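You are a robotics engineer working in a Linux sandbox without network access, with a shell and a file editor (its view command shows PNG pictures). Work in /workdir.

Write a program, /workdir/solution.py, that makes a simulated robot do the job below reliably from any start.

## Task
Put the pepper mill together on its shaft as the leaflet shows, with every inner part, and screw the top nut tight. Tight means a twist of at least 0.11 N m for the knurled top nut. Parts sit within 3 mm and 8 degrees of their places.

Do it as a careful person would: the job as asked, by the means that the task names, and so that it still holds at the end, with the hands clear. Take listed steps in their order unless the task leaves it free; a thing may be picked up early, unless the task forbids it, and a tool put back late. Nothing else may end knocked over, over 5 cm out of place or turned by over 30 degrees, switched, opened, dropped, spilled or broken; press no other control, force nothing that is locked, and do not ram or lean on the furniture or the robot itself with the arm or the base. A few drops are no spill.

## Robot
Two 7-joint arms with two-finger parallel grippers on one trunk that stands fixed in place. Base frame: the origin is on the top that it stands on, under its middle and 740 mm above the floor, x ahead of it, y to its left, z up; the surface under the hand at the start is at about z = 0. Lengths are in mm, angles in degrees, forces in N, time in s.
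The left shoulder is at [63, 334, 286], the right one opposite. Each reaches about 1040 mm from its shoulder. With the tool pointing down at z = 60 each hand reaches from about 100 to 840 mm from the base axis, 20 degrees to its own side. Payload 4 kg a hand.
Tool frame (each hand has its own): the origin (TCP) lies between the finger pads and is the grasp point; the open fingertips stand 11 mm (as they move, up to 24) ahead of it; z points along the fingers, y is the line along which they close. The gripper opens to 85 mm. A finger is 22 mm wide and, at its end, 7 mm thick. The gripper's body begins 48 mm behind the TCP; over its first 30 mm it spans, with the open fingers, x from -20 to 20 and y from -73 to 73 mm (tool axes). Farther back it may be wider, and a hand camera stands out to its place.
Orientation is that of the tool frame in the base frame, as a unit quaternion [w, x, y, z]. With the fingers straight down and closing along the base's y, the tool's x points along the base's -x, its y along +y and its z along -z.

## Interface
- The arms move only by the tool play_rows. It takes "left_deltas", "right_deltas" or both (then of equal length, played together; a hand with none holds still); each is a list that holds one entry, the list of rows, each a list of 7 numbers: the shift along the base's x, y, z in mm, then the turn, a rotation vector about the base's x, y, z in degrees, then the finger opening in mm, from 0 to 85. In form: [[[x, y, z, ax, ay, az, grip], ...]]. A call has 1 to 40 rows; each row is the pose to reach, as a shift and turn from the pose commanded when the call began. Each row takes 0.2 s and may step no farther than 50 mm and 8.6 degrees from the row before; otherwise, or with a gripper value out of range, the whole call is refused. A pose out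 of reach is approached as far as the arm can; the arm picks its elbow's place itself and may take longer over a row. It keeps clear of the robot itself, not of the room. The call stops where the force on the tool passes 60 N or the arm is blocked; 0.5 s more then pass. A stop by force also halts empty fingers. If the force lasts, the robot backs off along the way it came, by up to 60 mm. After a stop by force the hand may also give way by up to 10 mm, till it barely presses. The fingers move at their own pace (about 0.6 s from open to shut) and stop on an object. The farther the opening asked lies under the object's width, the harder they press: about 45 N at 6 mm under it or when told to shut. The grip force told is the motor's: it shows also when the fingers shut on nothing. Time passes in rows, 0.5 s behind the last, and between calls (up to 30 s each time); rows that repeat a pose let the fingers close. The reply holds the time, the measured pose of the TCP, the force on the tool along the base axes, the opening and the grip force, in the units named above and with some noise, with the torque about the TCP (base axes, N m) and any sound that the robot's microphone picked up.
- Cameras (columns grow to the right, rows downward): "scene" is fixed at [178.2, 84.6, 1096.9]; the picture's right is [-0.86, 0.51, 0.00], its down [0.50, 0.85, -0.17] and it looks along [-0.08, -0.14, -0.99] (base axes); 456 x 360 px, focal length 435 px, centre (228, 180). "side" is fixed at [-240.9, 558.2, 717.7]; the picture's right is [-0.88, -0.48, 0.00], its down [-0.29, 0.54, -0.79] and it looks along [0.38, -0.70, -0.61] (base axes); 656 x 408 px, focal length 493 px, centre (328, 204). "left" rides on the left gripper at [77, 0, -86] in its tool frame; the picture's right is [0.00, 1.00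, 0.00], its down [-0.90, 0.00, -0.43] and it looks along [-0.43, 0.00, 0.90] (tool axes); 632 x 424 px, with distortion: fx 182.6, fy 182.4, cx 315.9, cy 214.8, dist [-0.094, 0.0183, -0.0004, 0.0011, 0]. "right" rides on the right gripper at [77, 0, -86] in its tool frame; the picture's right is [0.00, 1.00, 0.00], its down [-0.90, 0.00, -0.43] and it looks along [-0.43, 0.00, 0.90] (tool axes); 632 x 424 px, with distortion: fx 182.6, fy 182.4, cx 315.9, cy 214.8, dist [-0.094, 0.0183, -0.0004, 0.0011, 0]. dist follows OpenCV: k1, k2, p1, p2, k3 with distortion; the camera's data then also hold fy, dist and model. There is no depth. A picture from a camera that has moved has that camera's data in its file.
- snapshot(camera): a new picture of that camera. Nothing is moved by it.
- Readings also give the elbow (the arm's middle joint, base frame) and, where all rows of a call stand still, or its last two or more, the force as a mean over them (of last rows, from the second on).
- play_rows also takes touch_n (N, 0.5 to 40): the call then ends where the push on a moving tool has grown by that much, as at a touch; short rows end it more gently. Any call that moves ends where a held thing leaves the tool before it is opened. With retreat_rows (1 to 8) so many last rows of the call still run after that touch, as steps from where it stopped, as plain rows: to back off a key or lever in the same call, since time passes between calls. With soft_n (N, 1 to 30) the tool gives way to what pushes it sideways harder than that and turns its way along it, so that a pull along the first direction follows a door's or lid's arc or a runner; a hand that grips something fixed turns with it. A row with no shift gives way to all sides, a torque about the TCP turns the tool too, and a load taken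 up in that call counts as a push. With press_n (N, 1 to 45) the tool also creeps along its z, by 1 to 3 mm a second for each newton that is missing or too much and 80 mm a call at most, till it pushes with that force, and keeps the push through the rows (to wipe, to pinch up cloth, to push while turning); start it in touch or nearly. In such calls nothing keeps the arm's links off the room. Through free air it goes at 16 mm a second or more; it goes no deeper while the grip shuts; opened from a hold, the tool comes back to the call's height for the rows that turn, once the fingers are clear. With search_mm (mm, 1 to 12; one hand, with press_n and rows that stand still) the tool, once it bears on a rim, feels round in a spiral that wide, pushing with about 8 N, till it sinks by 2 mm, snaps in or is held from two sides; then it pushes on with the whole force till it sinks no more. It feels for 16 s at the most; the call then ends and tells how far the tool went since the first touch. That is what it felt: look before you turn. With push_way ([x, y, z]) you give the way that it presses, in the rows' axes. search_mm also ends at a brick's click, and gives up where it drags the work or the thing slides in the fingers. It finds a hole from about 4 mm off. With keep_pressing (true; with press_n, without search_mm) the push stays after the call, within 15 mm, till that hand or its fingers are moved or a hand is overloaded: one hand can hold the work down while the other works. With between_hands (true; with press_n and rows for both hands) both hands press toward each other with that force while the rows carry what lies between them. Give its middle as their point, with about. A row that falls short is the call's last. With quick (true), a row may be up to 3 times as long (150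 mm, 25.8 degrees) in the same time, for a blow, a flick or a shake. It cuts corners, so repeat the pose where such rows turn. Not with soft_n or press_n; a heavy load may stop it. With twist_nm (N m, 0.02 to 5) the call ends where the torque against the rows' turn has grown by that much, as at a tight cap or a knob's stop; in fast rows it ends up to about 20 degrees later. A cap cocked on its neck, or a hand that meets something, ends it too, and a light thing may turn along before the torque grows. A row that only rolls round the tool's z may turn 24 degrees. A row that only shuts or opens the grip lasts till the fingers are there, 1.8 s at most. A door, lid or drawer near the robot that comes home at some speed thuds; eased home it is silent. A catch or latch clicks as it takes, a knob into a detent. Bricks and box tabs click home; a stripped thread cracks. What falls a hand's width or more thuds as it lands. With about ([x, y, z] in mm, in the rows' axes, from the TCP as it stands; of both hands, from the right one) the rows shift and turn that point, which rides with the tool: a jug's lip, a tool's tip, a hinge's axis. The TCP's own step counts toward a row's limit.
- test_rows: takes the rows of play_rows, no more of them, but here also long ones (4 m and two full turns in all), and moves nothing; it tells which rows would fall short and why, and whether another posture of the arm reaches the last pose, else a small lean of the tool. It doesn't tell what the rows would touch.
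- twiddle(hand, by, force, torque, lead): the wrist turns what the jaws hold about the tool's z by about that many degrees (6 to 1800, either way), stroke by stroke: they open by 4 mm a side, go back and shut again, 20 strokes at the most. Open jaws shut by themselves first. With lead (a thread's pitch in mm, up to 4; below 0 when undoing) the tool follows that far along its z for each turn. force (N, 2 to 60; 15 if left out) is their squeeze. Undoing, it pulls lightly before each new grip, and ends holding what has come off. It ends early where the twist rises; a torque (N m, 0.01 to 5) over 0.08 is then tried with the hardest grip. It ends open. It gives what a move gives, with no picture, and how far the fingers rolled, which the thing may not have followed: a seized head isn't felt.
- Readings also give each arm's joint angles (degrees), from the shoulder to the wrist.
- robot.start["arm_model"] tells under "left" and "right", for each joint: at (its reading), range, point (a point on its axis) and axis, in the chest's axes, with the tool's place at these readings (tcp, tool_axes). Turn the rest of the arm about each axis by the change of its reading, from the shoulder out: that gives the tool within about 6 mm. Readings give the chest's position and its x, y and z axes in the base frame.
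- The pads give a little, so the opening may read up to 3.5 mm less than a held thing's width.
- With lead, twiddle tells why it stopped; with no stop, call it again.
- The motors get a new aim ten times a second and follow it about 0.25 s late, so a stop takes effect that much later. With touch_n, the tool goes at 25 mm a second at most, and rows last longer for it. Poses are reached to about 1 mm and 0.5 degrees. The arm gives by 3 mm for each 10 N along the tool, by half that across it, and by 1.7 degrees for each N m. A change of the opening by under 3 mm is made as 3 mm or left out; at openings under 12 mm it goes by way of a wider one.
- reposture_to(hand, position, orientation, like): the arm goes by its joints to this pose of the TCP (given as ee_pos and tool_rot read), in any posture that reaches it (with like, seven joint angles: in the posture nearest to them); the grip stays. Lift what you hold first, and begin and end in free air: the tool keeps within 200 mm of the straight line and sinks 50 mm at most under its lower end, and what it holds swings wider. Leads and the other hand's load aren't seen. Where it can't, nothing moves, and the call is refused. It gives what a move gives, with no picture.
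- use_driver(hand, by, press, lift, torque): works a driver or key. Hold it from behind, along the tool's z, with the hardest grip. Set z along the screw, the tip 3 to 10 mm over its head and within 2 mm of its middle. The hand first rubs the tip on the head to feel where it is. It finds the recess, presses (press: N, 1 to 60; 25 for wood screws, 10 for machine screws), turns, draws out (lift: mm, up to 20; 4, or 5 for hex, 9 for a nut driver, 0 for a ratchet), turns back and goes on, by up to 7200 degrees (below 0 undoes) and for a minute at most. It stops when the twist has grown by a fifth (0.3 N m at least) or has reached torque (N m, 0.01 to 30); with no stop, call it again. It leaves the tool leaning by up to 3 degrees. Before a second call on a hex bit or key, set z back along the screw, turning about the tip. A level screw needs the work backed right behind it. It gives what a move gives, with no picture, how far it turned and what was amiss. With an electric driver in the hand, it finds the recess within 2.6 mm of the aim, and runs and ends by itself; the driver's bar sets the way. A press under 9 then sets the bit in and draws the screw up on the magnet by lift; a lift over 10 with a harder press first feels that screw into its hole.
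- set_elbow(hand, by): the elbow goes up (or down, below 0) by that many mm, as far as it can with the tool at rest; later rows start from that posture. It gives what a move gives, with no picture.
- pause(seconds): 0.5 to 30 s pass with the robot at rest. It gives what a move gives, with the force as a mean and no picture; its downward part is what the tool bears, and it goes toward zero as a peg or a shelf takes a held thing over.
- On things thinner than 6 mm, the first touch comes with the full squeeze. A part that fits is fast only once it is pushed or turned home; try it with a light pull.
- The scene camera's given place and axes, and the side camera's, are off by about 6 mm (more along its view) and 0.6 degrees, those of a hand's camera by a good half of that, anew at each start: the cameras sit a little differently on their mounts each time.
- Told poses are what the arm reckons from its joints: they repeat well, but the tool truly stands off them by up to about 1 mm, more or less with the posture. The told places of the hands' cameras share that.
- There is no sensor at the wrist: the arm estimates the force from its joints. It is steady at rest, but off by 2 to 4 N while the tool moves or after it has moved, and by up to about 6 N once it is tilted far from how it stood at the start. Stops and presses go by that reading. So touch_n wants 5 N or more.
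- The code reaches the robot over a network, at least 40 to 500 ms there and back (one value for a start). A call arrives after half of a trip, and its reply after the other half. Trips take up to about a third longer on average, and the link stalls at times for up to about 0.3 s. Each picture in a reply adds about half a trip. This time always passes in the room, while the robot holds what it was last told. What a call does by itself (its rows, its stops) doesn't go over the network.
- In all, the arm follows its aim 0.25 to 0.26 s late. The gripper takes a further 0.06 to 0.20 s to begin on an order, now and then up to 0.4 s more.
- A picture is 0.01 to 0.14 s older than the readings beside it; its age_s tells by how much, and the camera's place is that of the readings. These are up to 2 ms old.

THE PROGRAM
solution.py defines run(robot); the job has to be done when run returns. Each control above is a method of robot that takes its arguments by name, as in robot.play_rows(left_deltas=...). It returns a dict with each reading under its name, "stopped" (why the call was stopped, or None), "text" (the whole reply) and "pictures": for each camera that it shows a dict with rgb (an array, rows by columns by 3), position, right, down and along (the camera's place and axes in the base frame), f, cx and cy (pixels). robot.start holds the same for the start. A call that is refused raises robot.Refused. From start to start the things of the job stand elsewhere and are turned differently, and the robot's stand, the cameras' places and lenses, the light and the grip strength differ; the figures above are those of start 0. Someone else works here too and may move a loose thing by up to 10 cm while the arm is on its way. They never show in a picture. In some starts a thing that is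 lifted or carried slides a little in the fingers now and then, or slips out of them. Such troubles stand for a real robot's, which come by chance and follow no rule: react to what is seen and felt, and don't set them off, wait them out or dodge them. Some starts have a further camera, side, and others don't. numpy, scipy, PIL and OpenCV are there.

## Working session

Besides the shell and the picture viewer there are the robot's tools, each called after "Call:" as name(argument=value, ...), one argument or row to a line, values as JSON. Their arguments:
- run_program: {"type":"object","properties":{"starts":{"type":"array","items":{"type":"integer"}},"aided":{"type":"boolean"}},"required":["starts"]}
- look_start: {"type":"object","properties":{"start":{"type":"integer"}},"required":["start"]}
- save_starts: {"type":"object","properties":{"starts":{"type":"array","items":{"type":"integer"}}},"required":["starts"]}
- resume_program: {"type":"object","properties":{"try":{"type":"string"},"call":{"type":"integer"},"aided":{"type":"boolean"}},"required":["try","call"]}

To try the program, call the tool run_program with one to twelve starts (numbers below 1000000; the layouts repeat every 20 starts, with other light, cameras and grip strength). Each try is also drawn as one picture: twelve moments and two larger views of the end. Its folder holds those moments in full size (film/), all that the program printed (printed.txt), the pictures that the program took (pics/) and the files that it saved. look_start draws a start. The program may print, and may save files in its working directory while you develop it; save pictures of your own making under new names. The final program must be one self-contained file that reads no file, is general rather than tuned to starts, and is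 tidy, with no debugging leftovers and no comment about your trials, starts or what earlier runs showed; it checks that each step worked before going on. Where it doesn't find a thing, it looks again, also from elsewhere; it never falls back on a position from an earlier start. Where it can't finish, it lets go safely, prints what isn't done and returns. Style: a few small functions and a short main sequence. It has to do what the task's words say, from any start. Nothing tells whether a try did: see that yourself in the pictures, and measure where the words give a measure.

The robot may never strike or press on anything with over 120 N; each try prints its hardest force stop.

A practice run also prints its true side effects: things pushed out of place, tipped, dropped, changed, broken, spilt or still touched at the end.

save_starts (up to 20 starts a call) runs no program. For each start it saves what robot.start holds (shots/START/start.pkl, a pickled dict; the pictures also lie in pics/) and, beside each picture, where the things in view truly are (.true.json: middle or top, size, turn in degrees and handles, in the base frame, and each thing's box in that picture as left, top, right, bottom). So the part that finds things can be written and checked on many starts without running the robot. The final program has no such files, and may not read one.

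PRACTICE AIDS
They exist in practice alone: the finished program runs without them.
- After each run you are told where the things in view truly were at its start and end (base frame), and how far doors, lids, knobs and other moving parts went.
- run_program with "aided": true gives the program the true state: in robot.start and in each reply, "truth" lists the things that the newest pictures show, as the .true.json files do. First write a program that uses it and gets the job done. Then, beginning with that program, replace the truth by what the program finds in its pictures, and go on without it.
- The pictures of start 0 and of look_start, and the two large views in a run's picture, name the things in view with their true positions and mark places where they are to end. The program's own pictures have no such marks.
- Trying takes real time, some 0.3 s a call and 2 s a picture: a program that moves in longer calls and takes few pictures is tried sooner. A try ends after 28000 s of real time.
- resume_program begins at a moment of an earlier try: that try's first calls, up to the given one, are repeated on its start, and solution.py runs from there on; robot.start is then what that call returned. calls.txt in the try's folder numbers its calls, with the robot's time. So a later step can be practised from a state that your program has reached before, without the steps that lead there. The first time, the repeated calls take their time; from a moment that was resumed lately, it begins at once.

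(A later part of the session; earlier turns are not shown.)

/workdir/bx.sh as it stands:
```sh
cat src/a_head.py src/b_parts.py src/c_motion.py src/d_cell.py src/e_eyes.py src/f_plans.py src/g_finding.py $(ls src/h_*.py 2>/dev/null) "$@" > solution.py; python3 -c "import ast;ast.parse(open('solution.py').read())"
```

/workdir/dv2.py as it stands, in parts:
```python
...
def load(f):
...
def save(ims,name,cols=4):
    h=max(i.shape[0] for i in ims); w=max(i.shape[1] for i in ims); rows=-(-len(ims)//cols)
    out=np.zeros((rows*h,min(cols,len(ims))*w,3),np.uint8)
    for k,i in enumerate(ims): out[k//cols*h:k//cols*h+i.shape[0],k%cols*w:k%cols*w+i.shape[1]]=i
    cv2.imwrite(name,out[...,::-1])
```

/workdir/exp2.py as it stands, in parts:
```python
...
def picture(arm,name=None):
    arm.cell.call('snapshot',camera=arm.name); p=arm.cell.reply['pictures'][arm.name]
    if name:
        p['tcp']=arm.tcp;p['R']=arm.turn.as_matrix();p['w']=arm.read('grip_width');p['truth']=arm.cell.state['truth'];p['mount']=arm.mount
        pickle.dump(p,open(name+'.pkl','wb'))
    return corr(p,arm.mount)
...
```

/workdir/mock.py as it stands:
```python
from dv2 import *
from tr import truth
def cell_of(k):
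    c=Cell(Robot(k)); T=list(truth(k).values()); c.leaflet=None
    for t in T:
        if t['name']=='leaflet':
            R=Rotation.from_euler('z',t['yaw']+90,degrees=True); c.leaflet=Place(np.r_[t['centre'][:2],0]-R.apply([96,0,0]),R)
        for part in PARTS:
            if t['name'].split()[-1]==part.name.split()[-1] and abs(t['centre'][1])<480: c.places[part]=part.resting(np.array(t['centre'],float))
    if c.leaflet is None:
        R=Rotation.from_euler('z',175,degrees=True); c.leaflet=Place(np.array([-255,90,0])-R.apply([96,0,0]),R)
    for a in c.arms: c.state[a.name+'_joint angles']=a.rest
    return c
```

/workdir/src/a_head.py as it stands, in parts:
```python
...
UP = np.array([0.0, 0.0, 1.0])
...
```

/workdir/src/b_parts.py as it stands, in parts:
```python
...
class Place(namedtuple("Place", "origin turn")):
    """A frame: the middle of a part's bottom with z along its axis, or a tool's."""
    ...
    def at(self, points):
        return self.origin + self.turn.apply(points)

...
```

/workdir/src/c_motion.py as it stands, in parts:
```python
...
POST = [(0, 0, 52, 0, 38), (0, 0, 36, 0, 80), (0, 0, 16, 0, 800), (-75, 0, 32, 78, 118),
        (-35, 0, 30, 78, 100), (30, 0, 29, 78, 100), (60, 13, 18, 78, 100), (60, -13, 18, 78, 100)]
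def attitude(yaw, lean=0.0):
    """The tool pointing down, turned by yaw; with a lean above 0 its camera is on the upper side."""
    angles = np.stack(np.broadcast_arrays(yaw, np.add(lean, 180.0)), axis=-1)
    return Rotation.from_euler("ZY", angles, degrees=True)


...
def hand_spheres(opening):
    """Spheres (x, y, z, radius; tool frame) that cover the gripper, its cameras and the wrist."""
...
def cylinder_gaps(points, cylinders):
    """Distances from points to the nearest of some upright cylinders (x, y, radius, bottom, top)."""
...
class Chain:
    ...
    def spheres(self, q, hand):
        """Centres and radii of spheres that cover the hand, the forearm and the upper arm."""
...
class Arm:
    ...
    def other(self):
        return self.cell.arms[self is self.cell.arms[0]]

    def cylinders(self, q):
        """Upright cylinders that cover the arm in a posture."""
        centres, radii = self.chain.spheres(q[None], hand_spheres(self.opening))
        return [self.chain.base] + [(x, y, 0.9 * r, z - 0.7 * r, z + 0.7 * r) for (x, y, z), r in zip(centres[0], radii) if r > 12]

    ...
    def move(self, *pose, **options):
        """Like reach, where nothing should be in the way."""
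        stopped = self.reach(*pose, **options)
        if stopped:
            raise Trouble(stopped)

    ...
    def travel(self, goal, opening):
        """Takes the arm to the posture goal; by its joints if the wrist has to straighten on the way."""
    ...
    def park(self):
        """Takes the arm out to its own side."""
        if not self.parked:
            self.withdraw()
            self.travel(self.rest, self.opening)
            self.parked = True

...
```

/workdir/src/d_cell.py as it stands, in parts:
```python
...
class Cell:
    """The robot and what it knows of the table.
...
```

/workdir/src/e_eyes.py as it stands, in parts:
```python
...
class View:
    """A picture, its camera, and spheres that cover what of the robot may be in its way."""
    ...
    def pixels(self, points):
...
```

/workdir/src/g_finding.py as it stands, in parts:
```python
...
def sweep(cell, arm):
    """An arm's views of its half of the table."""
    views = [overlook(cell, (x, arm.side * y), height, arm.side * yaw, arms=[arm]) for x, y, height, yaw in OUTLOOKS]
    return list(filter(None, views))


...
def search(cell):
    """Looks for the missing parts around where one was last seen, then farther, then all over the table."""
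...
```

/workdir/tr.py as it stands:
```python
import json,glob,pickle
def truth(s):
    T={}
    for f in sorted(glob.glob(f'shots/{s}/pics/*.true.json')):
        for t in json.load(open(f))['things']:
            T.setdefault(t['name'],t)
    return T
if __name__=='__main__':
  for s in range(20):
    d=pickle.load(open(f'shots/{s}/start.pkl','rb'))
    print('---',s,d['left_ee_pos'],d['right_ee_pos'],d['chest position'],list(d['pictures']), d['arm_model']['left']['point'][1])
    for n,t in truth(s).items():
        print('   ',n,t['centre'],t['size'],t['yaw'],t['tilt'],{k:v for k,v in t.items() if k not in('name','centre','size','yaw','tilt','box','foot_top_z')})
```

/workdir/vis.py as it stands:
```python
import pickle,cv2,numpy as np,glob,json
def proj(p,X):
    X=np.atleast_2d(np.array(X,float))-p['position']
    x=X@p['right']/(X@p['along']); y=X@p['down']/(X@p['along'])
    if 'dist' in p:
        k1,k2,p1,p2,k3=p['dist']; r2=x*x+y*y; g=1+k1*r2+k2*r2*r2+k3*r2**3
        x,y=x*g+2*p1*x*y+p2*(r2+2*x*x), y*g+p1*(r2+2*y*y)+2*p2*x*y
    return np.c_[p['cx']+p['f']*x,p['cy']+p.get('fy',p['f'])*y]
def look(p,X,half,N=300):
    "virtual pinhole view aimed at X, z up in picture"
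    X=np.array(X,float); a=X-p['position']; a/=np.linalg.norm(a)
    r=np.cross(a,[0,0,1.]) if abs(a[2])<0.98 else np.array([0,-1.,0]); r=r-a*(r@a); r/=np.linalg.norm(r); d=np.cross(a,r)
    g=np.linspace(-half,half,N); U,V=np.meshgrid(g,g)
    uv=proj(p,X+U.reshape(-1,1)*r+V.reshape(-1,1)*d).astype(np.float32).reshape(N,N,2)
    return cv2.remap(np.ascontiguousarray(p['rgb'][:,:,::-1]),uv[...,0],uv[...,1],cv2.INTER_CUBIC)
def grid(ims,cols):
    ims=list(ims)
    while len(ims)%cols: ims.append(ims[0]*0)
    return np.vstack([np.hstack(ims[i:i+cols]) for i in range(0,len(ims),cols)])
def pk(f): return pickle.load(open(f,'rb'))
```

Call:
resume_program(
  try="024_start1",
  call=223,
  aided=true,
)

```text
start 1: the program ran to its end; ended at 478 s after 0 calls; force stops 0; side effects: mill body on the floor; picture: runs/027_start1/film.png
truly, at the start (base frame, mm): pepper mill foot middle [136.0, -156.0, 80.0], turned -70.0 degrees; grinding cone middle [40.0, 152.0, 8.0], turned -141.0 degrees; grinding ring middle [155.0, 21.0, 9.0], turned 18.0 degrees; mill spring middle [238.0, 249.0, 9.0], turned 76.0 degrees; mill body middle [118.0, -48.0, 46.0], turned -168.0 degrees; maple collar middle [241.0, -102.0, 5.0], turned -126.0 degrees; guide bush middle [136.0, -253.0, 9.0], turned 28.0 degrees; drive disc middle [317.0, 220.0, 5.0], turned 111.0 degrees; mill head middle [225.0, 60.0, 20.0], turned -101.0 degrees; brass collet middle [126.0, 102.0, 4.0], turned 82.0 degrees; knurled top nut middle [254.0, -229.0, 9.0], turned 105.0 degrees; leaflet middle [485.0, 58.0, 133.0], turned -88.0 degrees; blackwood handle middle [300.0, -690.0, 40.0], turned 90.0 degrees
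truly, at the end (base frame, mm): pepper mill foot middle [138.0, -159.0, 80.0], turned -69.0 degrees; grinding cone middle [138.0, -158.0, 18.0], turned -159.0 degrees; grinding ring middle [138.0, -159.0, 19.0], turned -72.0 degrees; mill spring middle [138.0, -160.0, 35.0], turned 0.0 degrees; mill body middle [-218.0, -232.0, -714.0], turned 110.0 degrees; maple collar middle [241.0, -102.0, 5.0], turned -126.0 degrees; guide bush middle [136.0, -253.0, 9.0], turned 28.0 degrees; drive disc middle [317.0, 220.0, 5.0], turned 111.0 degrees; mill head middle [225.0, 60.0, 20.0], turned -101.0 degrees; brass collet middle [126.0, 102.0, 4.0], turned 82.0 degrees; knurled top nut middle [254.0, -229.0, 9.0], turned 105.0 degrees; walnut spindle middle [260.0, 655.0, 57.0], turned 90.0 degrees; walnut spindle middle [260.0, 605.0, 57.0], turned 90.0 degrees; walnut spindle middle [260.0, 705.0, 57.0], turned 90.0 degrees; walnut spindle middle [260.0, 555.0, 57.0], turned 90.0 degrees; acorn finial middle [140.0, 645.0, 12.0], turned 90.0 degrees
t: 477.5
left_ee_pos: [109.9, 630.0, 420.1]
left_tool_rot: [0.0, -0.706, 0.708, 0.002]
left_wrist_force: [0.6, -0.9, 0.0]
left_ft_torque: [0.05, 0.23, 0.23]
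left_grip_width: 85.1
left_grip_force: 0.0
left_joint angles: [-77.7, -1.5, 2.8, 87.3, 0.3, 94.0, 170.7]
left_elbow: [51.9, 321.1, 705.9]
right_ee_pos: [-146.3, -80.7, 248.3]
right_tool_rot: [-0.044, 0.889, 0.456, -0.003]
right_wrist_force: [-0.2, -1.6, -1.0]
right_ft_torque: [0.19, -0.16, 0.06]
right_grip_width: 84.9
right_grip_force: 0.1
right_joint angles: [18.0, -28.3, -81.5, 114.2, -32.4, 68.4, -33.6]
right_elbow: [-131.9, -403.9, 653.1]
right hand out of reach, approached as far as the arm can: row 1 (row 1: the arm would meet the robot's body; short by 17.0 mm and 6.0 degrees)
right joints allow a turn about the tool's z of: [0.0, -240.0]
chest position: [-0.1, 0.0, 285.6]
chest axes: [[1.0, 0.0, 0.0], [0.0, 1.0, 0.0], [0.0, 0.0, 1.0]]
```

Call:
resume_program(
  try="024_start7",
  call=125,
  aided=true,
)

```text
start 7: the program ran to its end; ended at 310 s after 0 calls; force stops 0; side effects: none; picture: runs/028_start7/film.png
truly, at the start (base frame, mm): pepper mill foot middle [206.0, 136.0, 80.0], turned 86.0 degrees; grinding cone middle [274.0, -219.0, 8.0], turned -146.0 degrees; grinding ring middle [290.0, -362.0, 9.0], turned -167.0 degrees; mill spring middle [313.0, 156.0, 9.0], turned 141.0 degrees; mill body middle [238.0, -155.0, 46.0], turned 20.0 degrees; maple collar middle [330.0, -133.0, 5.0], turned -84.0 degrees; guide bush middle [70.0, -175.0, 9.0], turned 154.0 degrees; drive disc middle [128.0, 199.0, 5.0], turned -31.0 degrees; mill head middle [196.0, 250.0, 20.0], turned 93.0 degrees; brass collet middle [281.0, -432.0, 4.0], turned -12.0 degrees; knurled top nut middle [148.0, -22.0, 9.0], turned 57.0 degrees; leaflet middle [488.0, -80.0, 133.0], turned -86.0 degrees
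truly, at the end (base frame, mm): pepper mill foot middle [206.0, 137.0, 80.0], turned 37.0 degrees; grinding cone middle [206.0, 137.0, 18.0], turned 129.0 degrees; grinding ring middle [192.0, -377.0, 9.0], turned 122.0 degrees; mill spring middle [313.0, 156.0, 9.0], turned 141.0 degrees; mill body middle [238.0, -155.0, 46.0], turned 20.0 degrees; maple collar middle [330.0, -133.0, 5.0], turned -84.0 degrees; guide bush middle [70.0, -175.0, 9.0], turned 154.0 degrees; drive disc middle [128.0, 199.0, 5.0], turned -31.0 degrees; mill head middle [196.0, 250.0, 20.0], turned 93.0 degrees; brass collet middle [281.0, -432.0, 4.0], turned -12.0 degrees; knurled top nut middle [148.0, -22.0, 9.0], turned 57.0 degrees; padauk handle middle [210.0, -790.0, 40.0], turned 90.0 degrees; blackwood handle middle [300.0, -790.0, 40.0], turned 90.0 degrees
t: 310.1
left_ee_pos: [141.2, -430.7, 191.5]
left_tool_rot: [0.104, 0.896, 0.36, -0.237]
left_wrist_force: [-0.3, -0.7, 3.5]
left_ft_torque: [0.26, -0.12, -0.04]
left_grip_width: 49.3
left_grip_force: 0.1
left_joint angles: [69.9, 60.9, -13.8, 36.1, -14.4, 68.4, -115.3]
left_elbow: [191.0, -13.1, 492.1]
left hand out of reach, approached as far as the arm can: row 1 (row 1: the arm would meet the other arm; short by 33.0 mm and 5.0 degrees)
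right_ee_pos: [110.7, -629.9, 419.8]
right_tool_rot: [-0.003, 0.708, 0.706, 0.002]
right_wrist_force: [0.3, 0.3, -1.3]
right_ft_torque: [0.07, 0.08, -0.13]
right_grip_width: 85.1
right_grip_force: 0.1
right_joint angles: [-55.1, -1.8, 24.6, 87.5, 0.8, 94.6, 169.6]
right_elbow: [49.0, -325.1, 705.9]
left joints allow a turn about the tool's z of: [220.0, -60.0]
chest position: [0.1, -0.1, 285.7]
chest axes: [[1.0, 0.0, 0.0], [0.0, 1.0, 0.0], [0.0, 0.0, 1.0]]
```

```bash
cd /workdir
cat > t.py <<'E'
from mock import *
def info(k,name,q,qo,op):
    c=cell_of(k); a=c.arms[name=='right']; q=np.array(q); cen,rad=a.chain.spheres(q[None],hand_spheres(op))
    for lab,ob in (('other base',[a.other.chain.base]),('other',a.other.cylinders(np.array(qo))[1:]),('post',POST),('own',[a.chain.base])):
        g=(cylinder_gaps(cen,ob)-rad)[0]
        if lab=='own': g=g[:len(hand_spheres(op))]
        i=g.argmin(); print(k,lab,'%.0f'%g[i],i,cen[0,i],rad[i],hand_spheres(op)[i] if i<len(hand_spheres(op)) else '')
info(2,'right',[85.6, 35.6, 0.5, 68.6, -0.3, 75.6, -99.9],[-26.9, -4.2, 50.0, 88.3, 3.2, 94.3, 167.1],22)
info(1,'right',[18.0, -28.3, -81.5, 114.2, -32.4, 68.4, -33.6],[-77.7, -1.5, 2.8, 87.3, 0.3, 94.0, 170.7],85)
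info(7,'left',[69.9, 60.9, -13.8, 36.1, -14.4, 68.4, -115.3],[-55.1, -1.8, 24.6, 87.5, 0.8, 94.6, 169.6],49)
c=cell_of(2)
for a in c.arms: print(a.chain.point, a.chain.base, a.rest)
E
python3 t.py; grep -h -c "" runs/024_start*/log.txt; grep -rn "fall short\|out of reach" runs/*/printed.txt | cut -c1-260 | head -20
```

```text
2 other base 18 27 [110.39 268.93 303.77] 13.0 [ -6.   -50.3  -62.31  13.  ]
2 other 28 41 [103.44 217.9  550.78] 52.0 
2 post 24 45 [ 87.92 -25.45 612.47] 52.0 
2 own 439 13 [ 96.33 168.6  303.42] 13.0 [  6.    50.3  -62.31  13.  ]
1 other base 315 35 [-98.46 -20.76 346.23] 22.0 [ 80.  -4. -95.  22.]
1 other 313 35 [-98.46 -20.76 346.23] 22.0 [ 80.  -4. -95.  22.]
1 post 57 17 [-91.98 -25.41 345.57] 22.0 [ 80.   4. -95.  22.]
1 own 197 9 [ -98.07 -125.95  317.95] 13.0 [ -6.    59.75 -74.9   13.  ]
7 other base 15 27 [ 123.14 -371.83  249.84] 13.0 [ -6.   -54.35 -65.19  13.  ]
7 other 57 36 [ 181.   -390.6   288.31] 40.0 [   0.    0. -112.   40.]
7 post 108 48 [161.12  69.9  442.22] 52.0 
7 own 597 40 [ 236.05 -334.21  425.26] 48.0 [   0.    0. -270.   48.]
[[ 59.9 329.8 157.5]
 [ 57.6 334.7 285.8]
 [132.  377.  478.1]
 [206.5 408.2 672.5]
 [386.7 305.1 653. ]
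 [479.6 255.3 642.1]
 [479.6 255.2 474.6]] (np.float64(59.9), np.float64(329.8), 48, 0, 335) [-81.47  -1.23  -0.66  87.03  -0.02  94.19 170.8 ]
[[  59.9 -330.2  157.5]
 [  59.8 -335.6  285.8]
 [ 132.2 -343.8  483.3]
 [ 201.2 -340.5  682.1]
 [ 355.3 -211.2  627.3]
 [ 435.3 -147.9  598.7]
 [ 435.2 -148.1  431.2]] (np.float64(59.9), np.float64(-330.2), 48, 0, 335) [-81.45  -1.28  -0.66  87.08  -0.01  94.19 170.79]
168
319
210
216
runs/004_start18/printed.txt:31:[60, 0, 30] {'stopped': None, 'text': "left hand would fall short: row 1 (row 1: the arm would meet the robot's body; short by 64.0 mm and 0.0 degrees; no clear posture reaches the last pose from here; it does with the tool turn
runs/004_start18/printed.txt:32:[100, 0, 30] {'stopped': None, 'text': "left hand would fall short: row 1 (row 1: the arm would meet the robot's body; short by 12.0 mm and 0.0 degrees; no clear posture reaches the last pose from here; it does with the tool tur
runs/004_start18/printed.txt:35:[60, -250, 30] {'stopped': None, 'text': "left hand would fall short: row 1 (row 1: the arm would meet the robot's body; short by 66.0 mm and 0.0 degrees; no clear posture reaches the last pose from here)", 'left hand would fall
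runs/025_start2/printed.txt:18:right hand out of reach, approached as far as the arm can: row 1 (row 1: the arm would meet the other arm; short by 5.0 mm and 0.0 degrees)
runs/027_start1/printed.txt:18:right hand out of reach, approached as far as the arm can: row 1 (row 1: the arm would meet the robot's body; short by 17.0 mm and 6.0 degrees)
runs/028_start7/printed.txt:10:left hand out of reach, approached as far as the arm can: row 1 (row 1: the arm would meet the other arm; short by 33.0 mm and 5.0 degrees)
```

```bash
cd /workdir && cat > x8.py <<'E'
def run(robot):
    cell=Cell(robot); CELL[0]=cell; L,R=cell.arms
    for arm in cell.arms: arm.move(np.clip(arm.tcp, [-np.inf, -np.inf, 340], [380, np.inf, np.inf]))
    L.park(); out=[]
    for name,c,d in (('base',(60,330),(1,0)),('base',(60,330),(0.5,-0.866)),('post',(0,0),(1,0)),('post',(0,0),(0.3,-0.95))):
        c=np.r_[c,0]; d=np.r_[d,0]
        for yaw in range(0,360,45):
            start=c+d*215
            ways=R.ways(np.array([[start+450*UP]]),attitude([yaw]),hand_spheres(85))
            if not ways: print(name,d,yaw,'no way'); continue
            try: R.travel(ways[0].first,85)
            except Trouble as e: print(e); continue
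            for lean,op,z in [(0,22,30),(0,85,30),(0,22,120),(0,22,200),(0,85,200),(0,22,300),(0,22,420),(30,22,30),(-30,22,30)]:
                turn=attitude(yaw,lean); rv=(turn*R.turn.inv()).as_rotvec(degrees=True)
                pts=[c+d*s+z*UP for s in 215-4.5*np.arange(40)]
                r=robot.test_rows(right_deltas=[[[*map(float,p-R.tcp),*map(float,rv),op] for p in pts]])
                out.append((name,c,d,yaw,lean,op,z,R.joints,L.joints,r['text']))
    pickle.dump(out,open('tests.pkl','wb'))
    for o in out[:6]: print(o[-1][:400])
E
sh bx.sh x_dev.py x8.py
```

```text
(no output)
```

Call:
run_program(
  starts=[3],
)

```text
start 3: the program ran to its end; ended at 135 s after 223 calls; force stops 0; side effects: none; picture: runs/029_start3/film.png
truly, at the start (base frame, mm): pepper mill foot middle [308.0, -213.0, 80.0], turned -57.0 degrees; grinding cone middle [247.0, 93.0, 8.0], turned 99.0 degrees; grinding ring middle [48.0, 187.0, 9.0], turned -153.0 degrees; mill spring middle [94.0, 246.0, 9.0], turned 153.0 degrees; mill body middle [198.0, -134.0, 46.0], turned 170.0 degrees; maple collar middle [153.0, 358.0, 5.0], turned 148.0 degrees; guide bush middle [281.0, -290.0, 9.0], turned -8.0 degrees; drive disc middle [309.0, -85.0, 5.0], turned 24.0 degrees; mill head middle [94.0, -16.0, 20.0], turned -26.0 degrees; brass collet middle [134.0, -282.0, 4.0], turned -128.0 degrees; knurled top nut middle [81.0, -163.0, 9.0], turned 60.0 degrees; leaflet middle [486.0, -48.0, 133.0], turned -97.0 degrees; blackwood handle middle [300.0, -690.0, 40.0], turned 90.0 degrees; purpleheart handle middle [300.0, -780.0, 40.0], turned 90.0 degrees; padauk handle middle [210.0, -690.0, 40.0], turned 90.0 degrees; boxwood handle middle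 [210.0, -780.0, 40.0], turned 90.0 degrees
truly, at the end (base frame, mm): pepper mill foot middle [308.0, -213.0, 80.0], turned -57.0 degrees; grinding cone middle [247.0, 93.0, 8.0], turned 99.0 degrees; grinding ring middle [48.0, 187.0, 9.0], turned -153.0 degrees; mill spring middle [94.0, 246.0, 9.0], turned 153.0 degrees; mill body middle [198.0, -134.0, 46.0], turned 170.0 degrees; maple collar middle [153.0, 358.0, 5.0], turned 148.0 degrees; guide bush middle [281.0, -290.0, 9.0], turned -8.0 degrees; drive disc middle [309.0, -85.0, 5.0], turned 24.0 degrees; mill head middle [94.0, -16.0, 20.0], turned -26.0 degrees; brass collet middle [134.0, -282.0, 4.0], turned -128.0 degrees; knurled top nut middle [81.0, -163.0, 9.0], turned 60.0 degrees; walnut spindle middle [260.0, 605.0, 57.0], turned 90.0 degrees; walnut spindle middle [260.0, 555.0, 57.0], turned 90.0 degrees; acorn finial middle [70.0, 645.0, 12.0], turned 90.0 degrees; acorn finial middle [140.0, 590.0, 12.0], turned 90.0 degrees; acorn finial middle [70.0, 590.0, 12.0], turned 90.0 degrees
base [1 0 0] 0 no way
base [1 0 0] 45 no way
base [1 0 0] 90 no way
base [1 0 0] 135 no way
base [1 0 0] 180 no way
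base [1 0 0] 225 no way
base [1 0 0] 270 no way
base [1 0 0] 315 no way
base [ 0.5 -0.9  0. ] 90 no way
post [1 0 0] 45 no way
post [ 0.3 -0.9  0. ] 90 no way
right hand would fall short: row 23, 24, 25, 26, 27, 28, 29, 30, 31, 32, 33, 34, 35, 36, 37, 38, 39, 40 (row 23: the arm would meet the robot's body; short by 4.0 mm and 0.0 degrees; no clear posture reaches the last pose from here)
right hand would fall short: row 23, 24, 25, 26, 27, 28, 29, 30, 31, 32, 33, 34, 35, 36, 37, 38, 39, 40 (row 23: the arm would meet the robot's body; short by 4.0 mm and 0.0 degrees; no clear posture reaches the last pose from here)
right hand would fall short: row 23, 24, 25, 26, 27, 28, 29, 30, 31, 32, 33, 34, 35, 36, 37, 38, 39, 40 (row 23: the arm would meet the other arm; short by 5.0 mm and 0.0 degrees; no clear posture reaches the last pose from here)
right hand would fall short: row 21, 22, 23, 24, 25, 26, 27, 28, 29, 30, 31, 32, 33, 34, 35, 36, 37, 38, 39, 40 (row 21: the arm would meet the other arm; short by 4.0 mm and 0.0 degrees; no clear posture reaches the last pose from here)
right hand would fall short: row 21, 22, 23, 24, 25, 26, 27, 28, 29, 30, 31, 32, 33, 34, 35, 36, 37, 38, 39, 40 (row 21: the arm would meet the other arm; short by 4.0 mm and 0.0 degrees; no clear posture reaches the last pose from here)
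right hand would fall short: row 24, 25, 26, 27, 28, 29, 30, 31, 32, 33, 34, 35, 36, 37, 38, 39, 40 (row 24: the arm would meet the other arm; short by 6.0 mm and 0.0 degrees; no clear posture reaches the last pose from here)
```

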